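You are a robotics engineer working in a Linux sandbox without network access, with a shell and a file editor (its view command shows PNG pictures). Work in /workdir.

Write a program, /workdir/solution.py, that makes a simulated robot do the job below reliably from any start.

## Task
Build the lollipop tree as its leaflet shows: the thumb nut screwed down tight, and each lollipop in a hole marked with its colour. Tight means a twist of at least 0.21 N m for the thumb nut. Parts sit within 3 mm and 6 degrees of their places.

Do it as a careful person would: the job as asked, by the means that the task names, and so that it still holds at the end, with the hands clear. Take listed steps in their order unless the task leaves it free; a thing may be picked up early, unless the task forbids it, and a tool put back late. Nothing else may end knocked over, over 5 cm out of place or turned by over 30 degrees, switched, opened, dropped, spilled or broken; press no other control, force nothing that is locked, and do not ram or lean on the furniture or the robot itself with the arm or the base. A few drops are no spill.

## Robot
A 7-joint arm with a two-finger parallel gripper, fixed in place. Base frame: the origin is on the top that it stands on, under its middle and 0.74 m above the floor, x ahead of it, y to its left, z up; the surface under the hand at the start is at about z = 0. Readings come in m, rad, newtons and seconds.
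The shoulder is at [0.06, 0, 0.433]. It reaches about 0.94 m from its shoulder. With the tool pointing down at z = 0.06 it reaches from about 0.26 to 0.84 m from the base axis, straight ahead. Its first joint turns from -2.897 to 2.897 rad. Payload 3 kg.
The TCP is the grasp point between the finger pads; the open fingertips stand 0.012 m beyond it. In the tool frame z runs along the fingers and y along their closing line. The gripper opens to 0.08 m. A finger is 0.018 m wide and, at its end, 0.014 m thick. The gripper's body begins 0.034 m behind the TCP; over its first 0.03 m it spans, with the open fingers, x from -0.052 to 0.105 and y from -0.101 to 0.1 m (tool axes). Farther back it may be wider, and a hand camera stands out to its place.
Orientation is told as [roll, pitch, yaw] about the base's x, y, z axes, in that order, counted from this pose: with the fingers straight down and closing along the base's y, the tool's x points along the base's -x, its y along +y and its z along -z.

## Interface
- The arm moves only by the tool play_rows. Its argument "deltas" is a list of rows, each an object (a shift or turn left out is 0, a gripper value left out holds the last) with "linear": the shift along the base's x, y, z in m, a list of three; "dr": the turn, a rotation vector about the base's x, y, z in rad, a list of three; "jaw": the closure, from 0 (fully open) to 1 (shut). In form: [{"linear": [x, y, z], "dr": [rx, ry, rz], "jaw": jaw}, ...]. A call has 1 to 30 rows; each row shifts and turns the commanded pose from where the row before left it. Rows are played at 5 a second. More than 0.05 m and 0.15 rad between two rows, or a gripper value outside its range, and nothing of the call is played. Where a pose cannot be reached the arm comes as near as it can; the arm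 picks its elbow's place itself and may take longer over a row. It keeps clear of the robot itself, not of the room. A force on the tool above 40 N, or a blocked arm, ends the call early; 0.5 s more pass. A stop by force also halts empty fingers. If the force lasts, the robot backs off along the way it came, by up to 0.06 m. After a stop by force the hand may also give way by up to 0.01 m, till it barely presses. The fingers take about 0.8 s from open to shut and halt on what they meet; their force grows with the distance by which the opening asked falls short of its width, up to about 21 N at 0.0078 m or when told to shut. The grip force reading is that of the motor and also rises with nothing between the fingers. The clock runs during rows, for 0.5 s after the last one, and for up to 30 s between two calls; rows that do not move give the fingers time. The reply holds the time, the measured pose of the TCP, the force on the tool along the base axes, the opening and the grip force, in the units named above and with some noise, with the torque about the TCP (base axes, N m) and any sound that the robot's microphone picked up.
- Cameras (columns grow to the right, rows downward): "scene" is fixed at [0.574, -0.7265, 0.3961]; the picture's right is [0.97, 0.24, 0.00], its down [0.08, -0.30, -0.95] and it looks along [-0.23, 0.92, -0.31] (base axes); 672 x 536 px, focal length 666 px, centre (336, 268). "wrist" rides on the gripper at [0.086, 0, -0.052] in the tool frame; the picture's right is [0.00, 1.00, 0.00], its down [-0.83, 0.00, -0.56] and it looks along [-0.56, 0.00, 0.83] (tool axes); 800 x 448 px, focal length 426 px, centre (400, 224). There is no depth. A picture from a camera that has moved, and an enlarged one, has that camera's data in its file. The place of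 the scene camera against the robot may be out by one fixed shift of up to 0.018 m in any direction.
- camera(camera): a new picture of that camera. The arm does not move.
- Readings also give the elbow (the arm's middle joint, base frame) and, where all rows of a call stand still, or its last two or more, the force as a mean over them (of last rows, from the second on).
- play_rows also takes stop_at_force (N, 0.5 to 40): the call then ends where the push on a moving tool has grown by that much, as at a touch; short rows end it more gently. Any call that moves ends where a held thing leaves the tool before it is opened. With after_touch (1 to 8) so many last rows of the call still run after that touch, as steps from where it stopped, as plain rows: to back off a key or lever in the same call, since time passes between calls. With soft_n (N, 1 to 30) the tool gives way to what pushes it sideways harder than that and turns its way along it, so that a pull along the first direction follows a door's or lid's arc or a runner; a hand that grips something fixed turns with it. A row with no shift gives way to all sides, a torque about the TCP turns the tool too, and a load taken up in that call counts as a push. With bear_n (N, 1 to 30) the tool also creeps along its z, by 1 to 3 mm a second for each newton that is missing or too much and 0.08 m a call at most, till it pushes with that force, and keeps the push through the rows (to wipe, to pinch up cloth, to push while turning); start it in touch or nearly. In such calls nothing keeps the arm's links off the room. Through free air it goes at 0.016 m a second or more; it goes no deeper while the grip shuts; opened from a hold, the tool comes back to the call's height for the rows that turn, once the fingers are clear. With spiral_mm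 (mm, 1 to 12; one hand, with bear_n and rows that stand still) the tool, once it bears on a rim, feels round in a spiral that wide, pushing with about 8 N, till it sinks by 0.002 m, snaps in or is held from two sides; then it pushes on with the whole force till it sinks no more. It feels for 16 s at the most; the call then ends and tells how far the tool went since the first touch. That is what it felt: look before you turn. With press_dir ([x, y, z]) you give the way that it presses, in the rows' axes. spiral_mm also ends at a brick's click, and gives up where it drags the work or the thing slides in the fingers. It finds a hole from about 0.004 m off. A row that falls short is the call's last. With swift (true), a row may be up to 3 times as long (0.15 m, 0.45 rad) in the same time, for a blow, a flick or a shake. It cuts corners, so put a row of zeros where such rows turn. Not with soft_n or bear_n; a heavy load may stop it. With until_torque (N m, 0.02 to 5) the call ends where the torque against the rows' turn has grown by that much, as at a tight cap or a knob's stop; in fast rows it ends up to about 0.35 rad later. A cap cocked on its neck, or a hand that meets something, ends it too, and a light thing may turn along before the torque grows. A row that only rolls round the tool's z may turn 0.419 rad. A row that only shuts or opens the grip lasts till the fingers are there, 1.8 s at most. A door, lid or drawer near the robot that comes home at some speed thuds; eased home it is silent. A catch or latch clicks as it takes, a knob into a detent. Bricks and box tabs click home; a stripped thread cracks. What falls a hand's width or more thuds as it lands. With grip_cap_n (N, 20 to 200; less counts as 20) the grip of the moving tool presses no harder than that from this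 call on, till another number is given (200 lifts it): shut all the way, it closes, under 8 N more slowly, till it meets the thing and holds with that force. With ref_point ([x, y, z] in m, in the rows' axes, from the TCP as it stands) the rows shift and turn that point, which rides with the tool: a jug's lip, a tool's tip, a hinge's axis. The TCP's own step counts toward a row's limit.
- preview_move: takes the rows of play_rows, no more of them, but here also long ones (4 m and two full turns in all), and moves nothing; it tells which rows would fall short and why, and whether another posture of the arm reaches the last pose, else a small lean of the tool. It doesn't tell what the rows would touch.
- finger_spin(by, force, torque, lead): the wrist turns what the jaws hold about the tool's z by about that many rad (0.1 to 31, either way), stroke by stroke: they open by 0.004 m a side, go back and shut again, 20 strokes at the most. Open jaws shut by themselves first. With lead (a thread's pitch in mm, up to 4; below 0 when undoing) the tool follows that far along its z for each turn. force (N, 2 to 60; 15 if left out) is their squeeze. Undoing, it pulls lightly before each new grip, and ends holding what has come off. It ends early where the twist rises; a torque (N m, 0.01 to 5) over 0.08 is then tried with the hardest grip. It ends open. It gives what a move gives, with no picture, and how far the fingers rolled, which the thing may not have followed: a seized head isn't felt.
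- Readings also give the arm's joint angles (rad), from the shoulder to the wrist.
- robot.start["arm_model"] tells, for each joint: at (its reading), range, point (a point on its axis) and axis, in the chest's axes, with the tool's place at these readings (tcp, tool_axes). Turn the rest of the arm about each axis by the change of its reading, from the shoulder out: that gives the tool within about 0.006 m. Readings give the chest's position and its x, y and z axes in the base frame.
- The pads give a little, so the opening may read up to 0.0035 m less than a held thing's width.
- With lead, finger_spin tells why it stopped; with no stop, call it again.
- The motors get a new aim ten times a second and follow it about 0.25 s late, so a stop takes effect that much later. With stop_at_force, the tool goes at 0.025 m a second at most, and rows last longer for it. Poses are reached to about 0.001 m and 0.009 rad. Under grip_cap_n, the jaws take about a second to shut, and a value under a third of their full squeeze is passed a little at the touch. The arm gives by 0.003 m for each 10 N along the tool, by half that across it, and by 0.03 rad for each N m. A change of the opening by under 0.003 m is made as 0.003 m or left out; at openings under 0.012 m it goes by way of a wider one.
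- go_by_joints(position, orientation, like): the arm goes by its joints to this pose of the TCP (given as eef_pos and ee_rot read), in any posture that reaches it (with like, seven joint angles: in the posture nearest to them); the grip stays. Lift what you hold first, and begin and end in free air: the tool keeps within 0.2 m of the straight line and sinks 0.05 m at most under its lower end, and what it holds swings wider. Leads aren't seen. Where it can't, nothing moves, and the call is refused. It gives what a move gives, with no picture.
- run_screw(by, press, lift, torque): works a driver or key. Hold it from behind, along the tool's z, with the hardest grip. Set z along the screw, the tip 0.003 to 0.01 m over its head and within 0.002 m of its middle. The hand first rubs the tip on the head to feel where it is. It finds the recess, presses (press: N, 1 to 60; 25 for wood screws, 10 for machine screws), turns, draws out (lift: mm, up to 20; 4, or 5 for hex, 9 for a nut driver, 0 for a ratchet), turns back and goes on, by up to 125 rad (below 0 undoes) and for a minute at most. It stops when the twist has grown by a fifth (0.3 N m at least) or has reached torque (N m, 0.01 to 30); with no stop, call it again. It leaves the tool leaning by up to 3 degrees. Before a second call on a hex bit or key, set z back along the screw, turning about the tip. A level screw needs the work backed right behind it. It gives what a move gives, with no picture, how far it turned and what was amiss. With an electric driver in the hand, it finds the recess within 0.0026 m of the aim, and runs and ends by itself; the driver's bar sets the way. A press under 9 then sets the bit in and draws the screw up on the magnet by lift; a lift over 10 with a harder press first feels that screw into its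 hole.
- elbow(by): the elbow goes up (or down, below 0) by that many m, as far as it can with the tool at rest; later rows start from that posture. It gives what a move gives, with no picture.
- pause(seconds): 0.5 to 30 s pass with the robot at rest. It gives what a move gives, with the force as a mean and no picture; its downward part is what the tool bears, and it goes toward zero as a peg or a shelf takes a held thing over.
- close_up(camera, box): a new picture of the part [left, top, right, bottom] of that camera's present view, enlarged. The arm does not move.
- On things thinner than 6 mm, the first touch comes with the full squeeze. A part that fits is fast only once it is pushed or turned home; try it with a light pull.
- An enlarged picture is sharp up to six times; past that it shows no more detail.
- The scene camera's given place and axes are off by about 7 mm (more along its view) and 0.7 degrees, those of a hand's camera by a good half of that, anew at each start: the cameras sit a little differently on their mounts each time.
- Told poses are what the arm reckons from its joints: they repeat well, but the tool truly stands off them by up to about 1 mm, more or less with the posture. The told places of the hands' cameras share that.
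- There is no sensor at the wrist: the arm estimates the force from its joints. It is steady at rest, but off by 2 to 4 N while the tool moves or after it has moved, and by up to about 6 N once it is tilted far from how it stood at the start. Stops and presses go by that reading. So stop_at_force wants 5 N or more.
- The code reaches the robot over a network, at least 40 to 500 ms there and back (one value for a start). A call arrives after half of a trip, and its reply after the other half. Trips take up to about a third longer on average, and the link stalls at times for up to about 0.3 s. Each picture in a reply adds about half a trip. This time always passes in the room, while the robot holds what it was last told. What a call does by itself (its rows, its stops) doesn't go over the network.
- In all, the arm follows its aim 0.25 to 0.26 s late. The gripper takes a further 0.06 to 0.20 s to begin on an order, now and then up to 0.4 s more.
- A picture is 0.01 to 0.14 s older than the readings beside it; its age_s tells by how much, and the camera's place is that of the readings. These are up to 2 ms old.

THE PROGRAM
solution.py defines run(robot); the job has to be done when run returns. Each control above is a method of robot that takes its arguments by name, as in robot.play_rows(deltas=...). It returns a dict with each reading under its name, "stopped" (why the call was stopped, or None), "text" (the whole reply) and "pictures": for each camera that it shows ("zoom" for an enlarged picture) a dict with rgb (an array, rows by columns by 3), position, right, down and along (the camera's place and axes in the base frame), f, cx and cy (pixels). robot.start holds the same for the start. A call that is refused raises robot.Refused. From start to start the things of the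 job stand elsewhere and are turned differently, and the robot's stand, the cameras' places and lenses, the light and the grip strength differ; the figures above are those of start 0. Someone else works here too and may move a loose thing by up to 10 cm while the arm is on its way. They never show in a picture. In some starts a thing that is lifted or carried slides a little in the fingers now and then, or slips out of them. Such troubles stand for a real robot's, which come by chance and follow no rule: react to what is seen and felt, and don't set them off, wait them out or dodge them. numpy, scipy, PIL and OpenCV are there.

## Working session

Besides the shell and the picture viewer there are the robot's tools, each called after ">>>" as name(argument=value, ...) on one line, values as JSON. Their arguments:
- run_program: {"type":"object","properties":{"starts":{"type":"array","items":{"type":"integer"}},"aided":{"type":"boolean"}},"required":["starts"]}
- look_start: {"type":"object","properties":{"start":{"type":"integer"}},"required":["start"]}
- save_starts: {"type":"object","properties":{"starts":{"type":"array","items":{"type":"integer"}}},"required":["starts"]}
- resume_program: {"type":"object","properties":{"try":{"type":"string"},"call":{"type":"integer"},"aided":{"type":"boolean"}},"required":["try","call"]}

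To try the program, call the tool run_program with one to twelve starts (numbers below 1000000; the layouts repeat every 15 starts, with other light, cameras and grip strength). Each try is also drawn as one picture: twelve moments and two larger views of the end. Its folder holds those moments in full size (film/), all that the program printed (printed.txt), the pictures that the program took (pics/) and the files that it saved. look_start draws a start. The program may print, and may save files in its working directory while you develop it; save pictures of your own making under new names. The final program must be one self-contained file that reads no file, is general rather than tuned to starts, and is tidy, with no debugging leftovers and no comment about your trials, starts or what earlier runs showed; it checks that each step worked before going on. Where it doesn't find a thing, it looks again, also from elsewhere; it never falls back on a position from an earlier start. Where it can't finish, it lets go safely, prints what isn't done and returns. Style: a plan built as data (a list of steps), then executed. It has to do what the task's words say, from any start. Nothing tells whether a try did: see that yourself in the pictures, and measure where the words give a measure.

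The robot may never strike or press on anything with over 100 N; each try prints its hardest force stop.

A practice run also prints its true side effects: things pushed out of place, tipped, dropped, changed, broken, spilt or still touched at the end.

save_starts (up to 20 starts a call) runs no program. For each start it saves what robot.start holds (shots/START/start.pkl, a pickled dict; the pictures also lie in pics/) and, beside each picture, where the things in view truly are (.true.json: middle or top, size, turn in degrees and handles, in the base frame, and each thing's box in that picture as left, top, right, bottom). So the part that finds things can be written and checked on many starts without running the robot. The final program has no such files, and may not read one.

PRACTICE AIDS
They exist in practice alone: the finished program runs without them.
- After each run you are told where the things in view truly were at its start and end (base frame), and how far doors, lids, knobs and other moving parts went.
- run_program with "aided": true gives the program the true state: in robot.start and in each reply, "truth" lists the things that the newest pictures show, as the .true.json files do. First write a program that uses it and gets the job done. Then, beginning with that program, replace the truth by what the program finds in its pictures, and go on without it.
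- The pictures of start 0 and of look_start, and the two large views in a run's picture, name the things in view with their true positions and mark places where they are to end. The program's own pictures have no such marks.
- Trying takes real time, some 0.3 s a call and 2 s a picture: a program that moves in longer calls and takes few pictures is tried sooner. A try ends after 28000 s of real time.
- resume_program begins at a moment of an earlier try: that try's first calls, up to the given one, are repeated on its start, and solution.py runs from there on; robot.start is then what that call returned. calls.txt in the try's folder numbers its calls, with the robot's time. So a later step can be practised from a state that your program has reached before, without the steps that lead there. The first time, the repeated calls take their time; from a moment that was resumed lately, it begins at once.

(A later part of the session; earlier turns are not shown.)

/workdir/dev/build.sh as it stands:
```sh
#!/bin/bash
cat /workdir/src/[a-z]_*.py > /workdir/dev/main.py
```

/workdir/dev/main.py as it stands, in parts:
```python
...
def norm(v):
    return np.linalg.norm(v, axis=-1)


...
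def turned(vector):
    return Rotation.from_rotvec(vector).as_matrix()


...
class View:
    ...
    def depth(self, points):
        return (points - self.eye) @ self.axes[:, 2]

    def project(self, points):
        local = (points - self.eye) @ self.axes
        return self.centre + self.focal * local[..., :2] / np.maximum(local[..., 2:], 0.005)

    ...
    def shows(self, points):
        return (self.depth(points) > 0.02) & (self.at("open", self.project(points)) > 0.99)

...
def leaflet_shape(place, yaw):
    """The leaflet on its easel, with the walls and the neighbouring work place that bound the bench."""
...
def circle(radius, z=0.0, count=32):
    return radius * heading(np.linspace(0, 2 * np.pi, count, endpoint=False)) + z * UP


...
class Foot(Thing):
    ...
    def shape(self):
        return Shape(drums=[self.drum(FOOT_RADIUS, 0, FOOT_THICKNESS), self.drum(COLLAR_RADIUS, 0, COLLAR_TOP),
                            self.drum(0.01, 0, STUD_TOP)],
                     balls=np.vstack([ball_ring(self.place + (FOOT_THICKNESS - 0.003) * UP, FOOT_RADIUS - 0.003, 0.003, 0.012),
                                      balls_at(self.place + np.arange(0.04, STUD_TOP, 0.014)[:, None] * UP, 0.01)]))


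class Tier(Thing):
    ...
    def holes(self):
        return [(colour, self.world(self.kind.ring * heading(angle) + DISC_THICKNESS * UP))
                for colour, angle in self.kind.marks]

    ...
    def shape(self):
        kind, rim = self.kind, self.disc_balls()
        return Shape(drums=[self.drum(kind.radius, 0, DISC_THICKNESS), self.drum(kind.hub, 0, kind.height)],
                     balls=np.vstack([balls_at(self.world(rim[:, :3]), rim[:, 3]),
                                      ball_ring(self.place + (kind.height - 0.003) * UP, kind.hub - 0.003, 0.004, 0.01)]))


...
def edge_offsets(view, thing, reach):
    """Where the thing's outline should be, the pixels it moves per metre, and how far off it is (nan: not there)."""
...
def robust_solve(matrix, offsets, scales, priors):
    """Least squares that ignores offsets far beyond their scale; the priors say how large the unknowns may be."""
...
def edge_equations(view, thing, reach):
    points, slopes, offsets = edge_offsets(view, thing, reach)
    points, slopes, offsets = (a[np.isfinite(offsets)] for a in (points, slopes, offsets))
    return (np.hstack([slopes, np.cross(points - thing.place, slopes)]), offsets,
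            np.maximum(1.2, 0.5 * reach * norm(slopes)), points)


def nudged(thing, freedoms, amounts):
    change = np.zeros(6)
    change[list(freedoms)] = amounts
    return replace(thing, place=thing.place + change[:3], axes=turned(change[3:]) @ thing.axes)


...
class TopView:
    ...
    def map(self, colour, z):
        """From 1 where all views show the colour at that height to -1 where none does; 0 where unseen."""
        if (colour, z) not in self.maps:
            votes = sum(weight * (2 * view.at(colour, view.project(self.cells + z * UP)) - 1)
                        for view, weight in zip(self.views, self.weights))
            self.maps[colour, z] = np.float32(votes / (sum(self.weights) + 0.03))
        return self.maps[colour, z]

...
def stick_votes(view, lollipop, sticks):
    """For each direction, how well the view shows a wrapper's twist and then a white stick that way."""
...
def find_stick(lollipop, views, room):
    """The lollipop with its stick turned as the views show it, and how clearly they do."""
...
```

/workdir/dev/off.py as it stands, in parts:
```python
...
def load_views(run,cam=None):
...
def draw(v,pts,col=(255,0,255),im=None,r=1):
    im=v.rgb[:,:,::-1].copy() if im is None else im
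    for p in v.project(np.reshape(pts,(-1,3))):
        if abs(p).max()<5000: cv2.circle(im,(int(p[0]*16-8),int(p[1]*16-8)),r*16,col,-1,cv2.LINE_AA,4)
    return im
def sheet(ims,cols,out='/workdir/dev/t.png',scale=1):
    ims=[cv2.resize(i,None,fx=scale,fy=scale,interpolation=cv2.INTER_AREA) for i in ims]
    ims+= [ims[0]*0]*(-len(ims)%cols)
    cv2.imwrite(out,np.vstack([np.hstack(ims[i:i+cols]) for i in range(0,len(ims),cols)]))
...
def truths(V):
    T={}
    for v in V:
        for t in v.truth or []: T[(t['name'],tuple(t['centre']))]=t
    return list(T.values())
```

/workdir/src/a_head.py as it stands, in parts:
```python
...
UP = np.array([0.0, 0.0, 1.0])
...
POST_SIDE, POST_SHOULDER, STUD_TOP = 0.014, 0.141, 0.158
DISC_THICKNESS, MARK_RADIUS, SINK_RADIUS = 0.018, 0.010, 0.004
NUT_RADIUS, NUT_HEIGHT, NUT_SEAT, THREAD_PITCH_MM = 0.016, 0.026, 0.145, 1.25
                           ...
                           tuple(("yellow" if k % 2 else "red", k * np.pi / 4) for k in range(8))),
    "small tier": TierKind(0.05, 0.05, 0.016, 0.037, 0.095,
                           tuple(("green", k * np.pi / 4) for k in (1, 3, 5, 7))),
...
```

>>> run_program(starts=[0,9,14], aided=true)

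```text
start 0: the program ran to its end; ended at 92 s after 70 calls; force stops 0; side effects: none; picture: runs/013_start0/film.png
truly, at the start (base frame, m): lollipop tree foot middle [0.272, 0.173, 0.079], turned -45.0 degrees; large tier middle [0.064, 0.315, 0.03], turned -45.0 degrees; small tier middle [0.203, -0.059, 0.025], turned -157.0 degrees; red lollipop middle [0.632, -0.08, 0.008], turned 28.0 degrees; yellow lollipop middle [0.344, 0.286, 0.008], turned -159.0 degrees; red lollipop middle [0.345, -0.156, 0.008], turned -81.0 degrees; yellow lollipop middle [0.51, -0.15, 0.008], turned 44.0 degrees; red lollipop middle [0.394, 0.211, 0.008], turned 43.0 degrees; yellow lollipop middle [0.489, 0.144, 0.008], turned 15.0 degrees; red lollipop middle [0.177, 0.521, 0.008], turned -8.0 degrees; yellow lollipop middle [0.349, -0.064, 0.008], turned 78.0 degrees; green lollipop middle [0.677, 0.106, 0.008], turned -80.0 degrees; green lollipop middle [0.442, -0.105, 0.008], turned -7.0 degrees; green lollipop middle [0.56, 0.087, 0.008], turned 175.0 degrees; green lollipop middle [0.484, 0.208, 0.011], turned -75.0 degrees; thumb nut middle [0.262, 0.029, 0.013], turned 29.0 degrees
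truly, at the end (base frame, m): lollipop tree foot middle [0.272, 0.173, 0.079], turned -45.0 degrees; large tier middle [0.064, 0.315, 0.03], turned -45.0 degrees; small tier middle [0.203, -0.059, 0.025], turned -157.0 degrees; red lollipop middle [0.632, -0.08, 0.008], turned 28.0 degrees; yellow lollipop middle [0.344, 0.286, 0.008], turned -159.0 degrees; red lollipop middle [0.345, -0.156, 0.008], turned -81.0 degrees; yellow lollipop middle [0.51, -0.15, 0.008], turned 44.0 degrees; red lollipop middle [0.394, 0.211, 0.008], turned 43.0 degrees; yellow lollipop middle [0.489, 0.144, 0.008], turned 15.0 degrees; red lollipop middle [0.177, 0.521, 0.008], turned -8.0 degrees; yellow lollipop middle [0.349, -0.064, 0.008], turned 78.0 degrees; green lollipop middle [0.677, 0.106, 0.008], turned -80.0 degrees; green lollipop middle [0.442, -0.105, 0.008], turned -7.0 degrees; green lollipop middle [0.56, 0.087, 0.008], turned 175.0 degrees; green lollipop middle [0.484, 0.208, 0.011], turned -75.0 degrees; thumb nut middle [0.262, 0.029, 0.013], turned 29.0 degrees
70

start 9: the program ran to its end; ended at 117 s after 76 calls; force stops 0; side effects: none; picture: runs/013_start9/film.png
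truly, at the start (base frame, m): lollipop tree foot middle [0.303, -0.22, 0.079], turned 82.0 degrees; large tier middle [0.25, -0.03, 0.03], turned -91.0 degrees; small tier middle [0.113, -0.38, 0.025], turned 77.0 degrees; red lollipop middle [0.363, -0.65, 0.008], turned -84.0 degrees; yellow lollipop middle [0.476, 0.135, 0.008], turned 55.0 degrees; red lollipop middle [0.491, -0.396, 0.009], turned -50.0 degrees; yellow lollipop middle [0.479, -0.22, 0.008], turned -36.0 degrees; red lollipop middle [0.094, -0.248, 0.008], turned -175.0 degrees; yellow lollipop middle [0.198, -0.185, 0.008], turned -107.0 degrees; red lollipop middle [0.35, 0.12, 0.009], turned -136.0 degrees; yellow lollipop middle [0.412, -0.323, 0.008], turned -95.0 degrees; green lollipop middle [0.492, -0.451, 0.047], turned -25.0 degrees; green lollipop middle [0.224, -0.585, 0.009], turned -95.0 degrees; green lollipop middle [0.241, -0.332, 0.008], turned -48.0 degrees; green lollipop middle [0.408, -0.264, 0.008], turned -70.0 degrees; thumb nut middle [0.098, -0.524, 0.013], turned -156.0 degrees
truly, at the end (base frame, m): lollipop tree foot middle [0.344, -0.214, 0.079], turned 77.0 degrees; large tier middle [0.25, -0.03, 0.03], turned -91.0 degrees; small tier middle [0.113, -0.38, 0.025], turned 77.0 degrees; red lollipop middle [0.363, -0.65, 0.008], turned -84.0 degrees; yellow lollipop middle [0.476, 0.135, 0.008], turned 55.0 degrees; red lollipop middle [0.491, -0.396, 0.009], turned -50.0 degrees; yellow lollipop middle [0.479, -0.22, 0.008], turned -36.0 degrees; red lollipop middle [0.094, -0.248, 0.008], turned -175.0 degrees; yellow lollipop middle [0.198, -0.185, 0.008], turned -107.0 degrees; red lollipop middle [0.35, 0.12, 0.009], turned -136.0 degrees; yellow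 lollipop middle [0.412, -0.323, 0.008], turned -95.0 degrees; green lollipop middle [0.492, -0.451, 0.047], turned -25.0 degrees; green lollipop middle [0.224, -0.585, 0.009], turned -95.0 degrees; green lollipop middle [0.241, -0.332, 0.008], turned -48.0 degrees; green lollipop middle [0.408, -0.264, 0.008], turned -70.0 degrees; thumb nut middle [0.098, -0.524, 0.013], turned -156.0 degrees
76

start 14: the program ran to its end; ended at 145 s after 76 calls; force stops 0; side effects: none; picture: runs/013_start14/film.png
truly, at the start (base frame, m): large tier middle [0.498, 0.265, 0.03], turned -145.0 degrees; red lollipop middle [0.278, -0.288, 0.052], turned -17.0 degrees; red lollipop middle [0.435, -0.26, 0.008], turned -124.0 degrees; yellow lollipop middle [0.381, -0.362, 0.008], turned -103.0 degrees; red lollipop middle [0.507, -0.146, 0.008], turned -120.0 degrees; yellow lollipop middle [0.488, -0.174, 0.008], turned -107.0 degrees; red lollipop middle [0.795, 0.065, 0.008], turned -12.0 degrees; yellow lollipop middle [0.334, -0.424, 0.008], turned 155.0 degrees; green lollipop middle [0.446, -0.067, 0.008], turned -11.0 degrees; green lollipop middle [0.118, -0.197, 0.008], turned -62.0 degrees; green lollipop middle [0.524, 0.019, 0.008], turned 26.0 degrees; green lollipop middle [0.591, -0.07, 0.008], turned -36.0 degrees; thumb nut middle [0.384, -0.286, 0.013], turned 123.0 degrees; stepped side panel middle [0.035, -0.573, 0.104], turned -135.0 degrees; stepped side panel middle [-0.014, -0.622, 0.104], turned -135.0 degrees; side panel rest middle [0.01, -0.598, 0.013], turned -135.0 degrees
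truly, at the end (base frame, m): lollipop tree foot middle [0.354, 0.098, 0.079], turned -25.0 degrees; large tier middle [0.498, 0.265, 0.03], turned -145.0 degrees; small tier middle [0.222, -0.05, 0.025], turned 20.0 degrees; red lollipop middle [0.278, -0.288, 0.052], turned -17.0 degrees; red lollipop middle [0.435, -0.26, 0.008], turned -124.0 degrees; yellow lollipop middle [0.381, -0.362, 0.008], turned -103.0 degrees; red lollipop middle [0.507, -0.146, 0.008], turned -120.0 degrees; yellow lollipop middle [0.488, -0.174, 0.008], turned -107.0 degrees; red lollipop middle [0.795, 0.065, 0.008], turned -12.0 degrees; yellow lollipop middle [0.334, -0.424, 0.008], turned 155.0 degrees; green lollipop middle [0.446, -0.067, 0.008], turned -11.0 degrees; green lollipop middle [0.118, -0.197, 0.008], turned -62.0 degrees; green lollipop middle [0.524, 0.019, 0.008], turned 26.0 degrees; green lollipop middle [0.591, -0.07, 0.008], turned -36.0 degrees; thumb nut middle [0.384, -0.286, 0.013], turned 123.0 degrees; long lollipop block middle [0.693, 0.071, 0.014], turned -135.0 degrees
76
```

```bash
cd /workdir; cat > /tmp/d6.py <<'E'
import sys; sys.path.insert(0,'/tmp')
from d1 import *
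def load(s,run='013'):
    cam,T,L,foot,tiers,blocks,nut,P=pickle.load(open(f'/workdir/runs/{run}_start{s}/res.pkl','rb'))
    _,V=load_views(f'{run}_start{s}',cam);return cam,V[1:],truths(V),L,foot,tiers,blocks,nut,P
if __name__=='__main__':
  cam,V,T,L,foot,tiers,blocks,nut,P=load(9)
  for v in V:
    f=[t for t in v.truth if 'foot' in t['name']]
    print(v.n,v.kind,f and f[0]['centre'],v.hand[0]*1e3,end=' ; ')
  ims=[]
  for s in (0,9,14):
    cam,V,T,L,foot,tiers,blocks,nut,P=load(s)
    ims+=[V[k].rgb[:,:,::-1] for k in (11,12,13,23)]
  print([v.rgb.shape for v in V[11:14]])
  sheet([cv2.resize(i,(800,448)) for i in ims],4,scale=.5)
E
python /tmp/d6.py
```

```text
5 wrist [0.303, -0.22, 0.079] [  12.9 -396.5  460.7] ; 7 wrist [0.303, -0.22, 0.079] [  12.3 -396.8  461.3] ; 9 wrist [0.303, -0.22, 0.079] [  12.6 -396.3  460.9] ; 11 wrist [0.303, -0.22, 0.079] [  13.  -396.4  461. ] ; 13 wrist [0.303, -0.22, 0.079] [  13.  -396.3  460.6] ; 16 wrist [0.303, -0.22, 0.079] [282.4 122.3 328.2] ; 18 wrist [0.303, -0.22, 0.079] [463.8 124.9 349. ] ; 20 wrist [0.303, -0.22, 0.079] [ 426.4 -205.6  348.6] ; 22 wrist [0.303, -0.22, 0.079] [ 469.2 -535.8  349. ] ; 25 wrist [0.303, -0.22, 0.079] [ 170.6 -624.7  348.7] ; 28 wrist [0.303, -0.22, 0.079] [ 167.4 -294.6  348.8] ; 30 wrist [0.344, -0.214, 0.079] [ 316.7 -260.4  199.6] ; 31 zoom [0.344, -0.214, 0.079] [ 316.7 -260.4  199.6] ; 34 wrist [0.344, -0.214, 0.079] [ 340.4 -203.3  179. ] ; 36 wrist [0.344, -0.214, 0.079] [ 370.8 -121.6  132.7] ; 38 wrist [0.344, -0.214, 0.079] [289.6   6.8 124.1] ; 40 wrist [0.344, -0.214, 0.079] [309.8 -50.4 118. ] ; 42 wrist [0.344, -0.214, 0.079] [361.4  13.8 132.8] ; 45 wrist [0.344, -0.214, 0.079] [ 164.5 -384.6  124.2] ; 47 wrist [0.344, -0.214, 0.079] [ 124.8 -431.8  124. ] ; 49 wrist [0.344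, -0.214, 0.079] [  87.1 -377.9  134. ] ; 51 wrist [0.344, -0.214, 0.079] [ 133.9 -532.6  139.9] ; 53 wrist [0.344, -0.214, 0.079] [ 190.6 -521.8   99.4] ; 54 zoom [0.344, -0.214, 0.079] [ 190.6 -521.8   99.4] ; 58 wrist [0.344, -0.214, 0.079] [350.3 148.1 119.5] ; 60 wrist [0.344, -0.214, 0.079] [417.5 115.9 100.6] ; 64 wrist [0.344, -0.214, 0.079] [ 489.9 -389.7  124.4] ; 66 wrist [0.344, -0.214, 0.079] [ 460.4 -356.9  111. ] ; 69 wrist [0.344, -0.214, 0.079] [ 139. -252.  114.] ; 71 wrist [0.344, -0.214, 0.079] [  70.2 -302.5  106.3] ; 74 wrist [0.344, -0.214, 0.079] [ 472.5 -217.1  124.8] ; 76 wrist [0.344, -0.214, 0.079] [ 489.1 -174.9  111.2] ; [(448, 800, 3), (448, 800, 3), (448, 800, 3)]
```

View /workdir/dev/t.png

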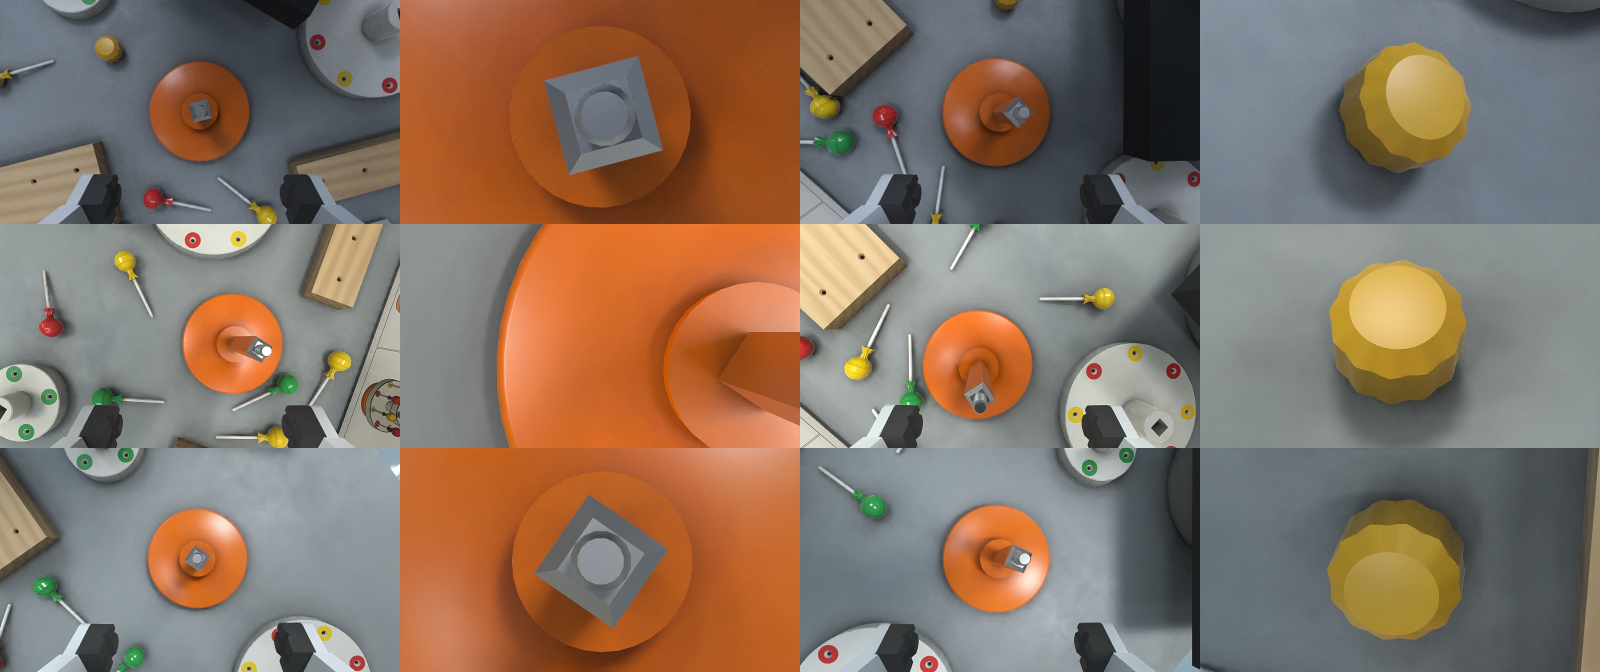

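```bash
cd /workdir; cat > /tmp/d7.py <<'E'
import sys; sys.path.insert(0,'/tmp')
from d6 import *
def ba(cam,V,things,vp=.0003,reach=.002):
    starts=np.cumsum([11+3*len(V)]+[len(f) for _,f in things]);B=[];O=[];S=[]
    for (j,view),(k,(thing,fr)) in itertools.product(enumerate(V),enumerate(things)):
        m,o,sc,pts=edge_equations(view,thing,reach)
        b=np.zeros((len(o),starts[-1]));sl=m[:,:3]
        b[:,:3]=-sl@view.told[1];b[:,3:6]=-np.cross(pts-view.eye,sl)@view.told[1]
        b[:,{'red':7,'yellow':8,'green':9}.get(thing.name,10)]=1
        b[:,11+3*j:14+3*j]=-sl;b[:,starts[k]:starts[k+1]]=m[:,fr];B.append(b);O.append(o);S.append(sc)
    B,O,S=np.vstack(B),np.concatenate(O),np.concatenate(S)
    x=robust_solve(B,O,S,[.1]*6+[1e-9]+[1]*4+[vp]*3*len(V)+[.1]*(starts[-1]-starts[0]))
    r=O-B@x;cam.shift=cam.shift+x[:3];cam.turn=turned(x[3:6])@cam.turn
    return x,1.48*np.median(abs(r)),x[11:starts[0]].reshape(-1,3)*1e3,[(nudged(t,f,x[starts[k]:starts[k+1]]),f) for k,(t,f) in enumerate(things)]
if __name__=='__main__':
 np.set_printoptions(precision=2)
 for s in (0,9,14):
  for sub in (slice(0,11),slice(None)):
    cam,V,T,L,foot,tiers,blocks,nut,P=load(s);V=[v for v in V if v.kind=='wrist'][sub]
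    things=[(t,(0,1,2,5)) for t in tiers]+[(p,FREE) for p in P]
    for it in range(3): x,rms,vs,things=ba(cam,V,things)
    print(s,len(V),'rms %.2f'%rms,'vs',vs.std(0),'shift',cam.shift*1e3,'turn',np.degrees(Rotation.from_matrix(cam.turn).as_rotvec()),'dil',x[7:11],'tier z',np.array([t.place[2] for t,_ in things[:2]])*1e3+18,'head z',np.median([t.place[2] for t,_ in things[2:]])*1e3)
  close=V[11:]
  for t,_ in things[:2]:
    rr=[]
    for c,h in t.holes():
        class M(Thing):
            def patches(s,v): return [(c,s.place+circle(MARK_RADIUS))]
        m=fit(M('m',h,np.eye(3)),close,FREE,(.002,.001,.001));rr.append(norm((m.place-t.place)[:2])*1e3)
    print('   ring',np.array(rr),'mark size',np.nanmedian(np.concatenate([(lambda e:e[2]/norm(e[1]))(edge_offsets(v,t,.001)) for v in close]))*1e3)
  print('   head size',np.nanpercentile(np.concatenate([(lambda e:e[2]/norm(e[1]))(edge_offsets(v,t,.0015)) for v in close for t,_ in things[2:]]),[25,50,75])*1e3)
  pickle.dump((cam,None,L,foot,[t for t,_ in things[:2]],blocks,nut,[t for t,_ in things[2:]]),open(f'/workdir/runs/013_start{s}/res2.pkl','wb'))
E
python /tmp/d7.py
```

```text
0 11 rms 0.39 vs [0.16 0.23 0.22] shift [-1.01  0.41 -4.14] turn [-0.17  0.36 -0.22] dil [-0.03 -0.2  -0.25 -0.35] tier z [19.92 19.78] head z 13.163268472099059
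0 30 rms 0.51 vs [0.34 0.4  0.28] shift [-1.06  0.62 -3.41] turn [-0.13  0.35 -0.21] dil [-0.05 -0.24 -0.25 -0.27] tier z [19.66 19.78] head z 12.934479862246093
   ring [76.97 77.16 77.03 76.6  76.72 77.24 77.63 77.39] mark size 0.15504442312442
   ring [37.85 38.6  38.11 37.34] mark size -0.18517989724882303
   head size [-0.43 -0.09  0.3 ]
9 11 rms 0.39 vs [0.24 0.32 0.22] shift [-1.35 -1.43 -3.37] turn [ 0.13  0.06 -0.14] dil [ 0.01 -0.2  -0.27 -0.15] tier z [20.63 20.51] head z 14.097623127041805
9 30 rms 0.49 vs [0.21 0.35 0.29] shift [-1.2  -1.68 -3.09] turn [ 0.12  0.04 -0.17] dil [ 0.01 -0.26 -0.3   0.  ] tier z [19.88 20.05] head z 13.474501687246674
   ring [76.68 76.81 76.76 76.67 76.79 76.88 76.9  76.76] mark size 0.17116949210569976
   ring [38.24 37.84 37.67 38.07] mark size 0.09122517008428152
   head size [-0.39 -0.12  0.15]
14 11 rms 0.40 vs [0.25 0.26 0.15] shift [ 0.96 -0.21 -5.84] turn [-0.22  0.51  0.12] dil [ 0.1  -0.15 -0.23 -0.37] tier z [20.94 21.34] head z 14.69107726223606
14 30 rms 0.52 vs [0.26 0.25 0.23] shift [ 1.04 -0.41 -5.1 ] turn [-0.22  0.51  0.12] dil [ 0.1  -0.21 -0.26 -0.21] tier z [20.08 20.34] head z 13.897347239195675
   ring [76.96 77.   77.09 77.09 77.19 76.82 77.18 76.7 ] mark size 0.14557846063237098
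   ring [37.68 38.02 38.12 37.65] mark size -0.08215101847966776
   head size [-0.4  -0.08  0.22]
```

```bash
cd /workdir; sed -i 's/^DISC_THICKNESS, MARK_RADIUS, SINK_RADIUS = 0.018,/DISC_THICKNESS, MARK_RADIUS, SINK_RADIUS = 0.0195,/; s/TierKind(0.05, 0.05, 0.016, 0.037, 0.095/TierKind(0.05, 0.05, 0.016, 0.038, 0.095/' src/a_head.py; dev/build.sh
cat > /tmp/d8.py <<'E'
import sys; sys.path.insert(0,'/tmp')
from d1 import *
def load2(s,run='013'):
    cam,T,L,foot,tiers,blocks,nut,P=pickle.load(open(f'/workdir/runs/{run}_start{s}/res2.pkl','rb'))
    _,V=load_views(f'{run}_start{s}',cam);return cam,V[1:],truths(V),L,foot,tiers,blocks,nut,P
def crop(v,p,im=None,w=100):
    c=v.project(p);im=v.rgb[:,:,::-1] if im is None else im
    return cv2.resize(cv2.getRectSubPix(np.ascontiguousarray(im),(2*w,2*w),tuple(map(float,c))),(260,260))
if __name__=='__main__':
  ims=[]
  for s,tgt in ((14,(.278,-.288)),(9,(.492,-.451)),(0,(.484,.208))):
    cam,V,T,L,foot,tiers,blocks,nut,P=load2(s);room=sum((x.shape() for x in [foot]+tiers+blocks),leaflet_shape(*L))
    p=min((p for p in P if p.name==('red' if s==14 else 'green')),key=lambda p:norm(p.place[:2]-tgt))
    W=[v for v in V if v.shows(p.place) and v.kind=='wrist'];q,c=find_stick(p,W,room);print(p.place*1e3,q.stick*100,c,len(W),[round(float(stick_votes(v,p,-UP[None])[0]),2) for v in W])
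    W=(W[:2]+W[-4:]+W)[:6]
    ims+=[crop(v,p.place,draw(v,q.tip),int(.085*426/v.depth(p.place))) for v in W]
  sheet(ims,6)
E
python /tmp/d8.py
```

```text
[ 278.5 -287.5   85.9] [-11.5 -23.   96.7] -0.05574229028489855 9 [-0.08, -0.21, -0.21, -0.03, -0.19, -0.12, -0.16, 0.0, -0.28]
[ 490.2 -450.8   12.9] [  0.   -0.9 100. ] 0.19543548822402954 10 [-0.22, -0.25, -0.23, -0.17, -0.27, -0.07, -0.32, -0.17, -0.24, -0.35]
[449.2 206.9  12.9] [99.7 -1.4 -7.6] 0.6010187377863471 8 [-0.14, -0.15, -0.2, -0.03, -0.23, -0.25, -0.29, -0.32]
```

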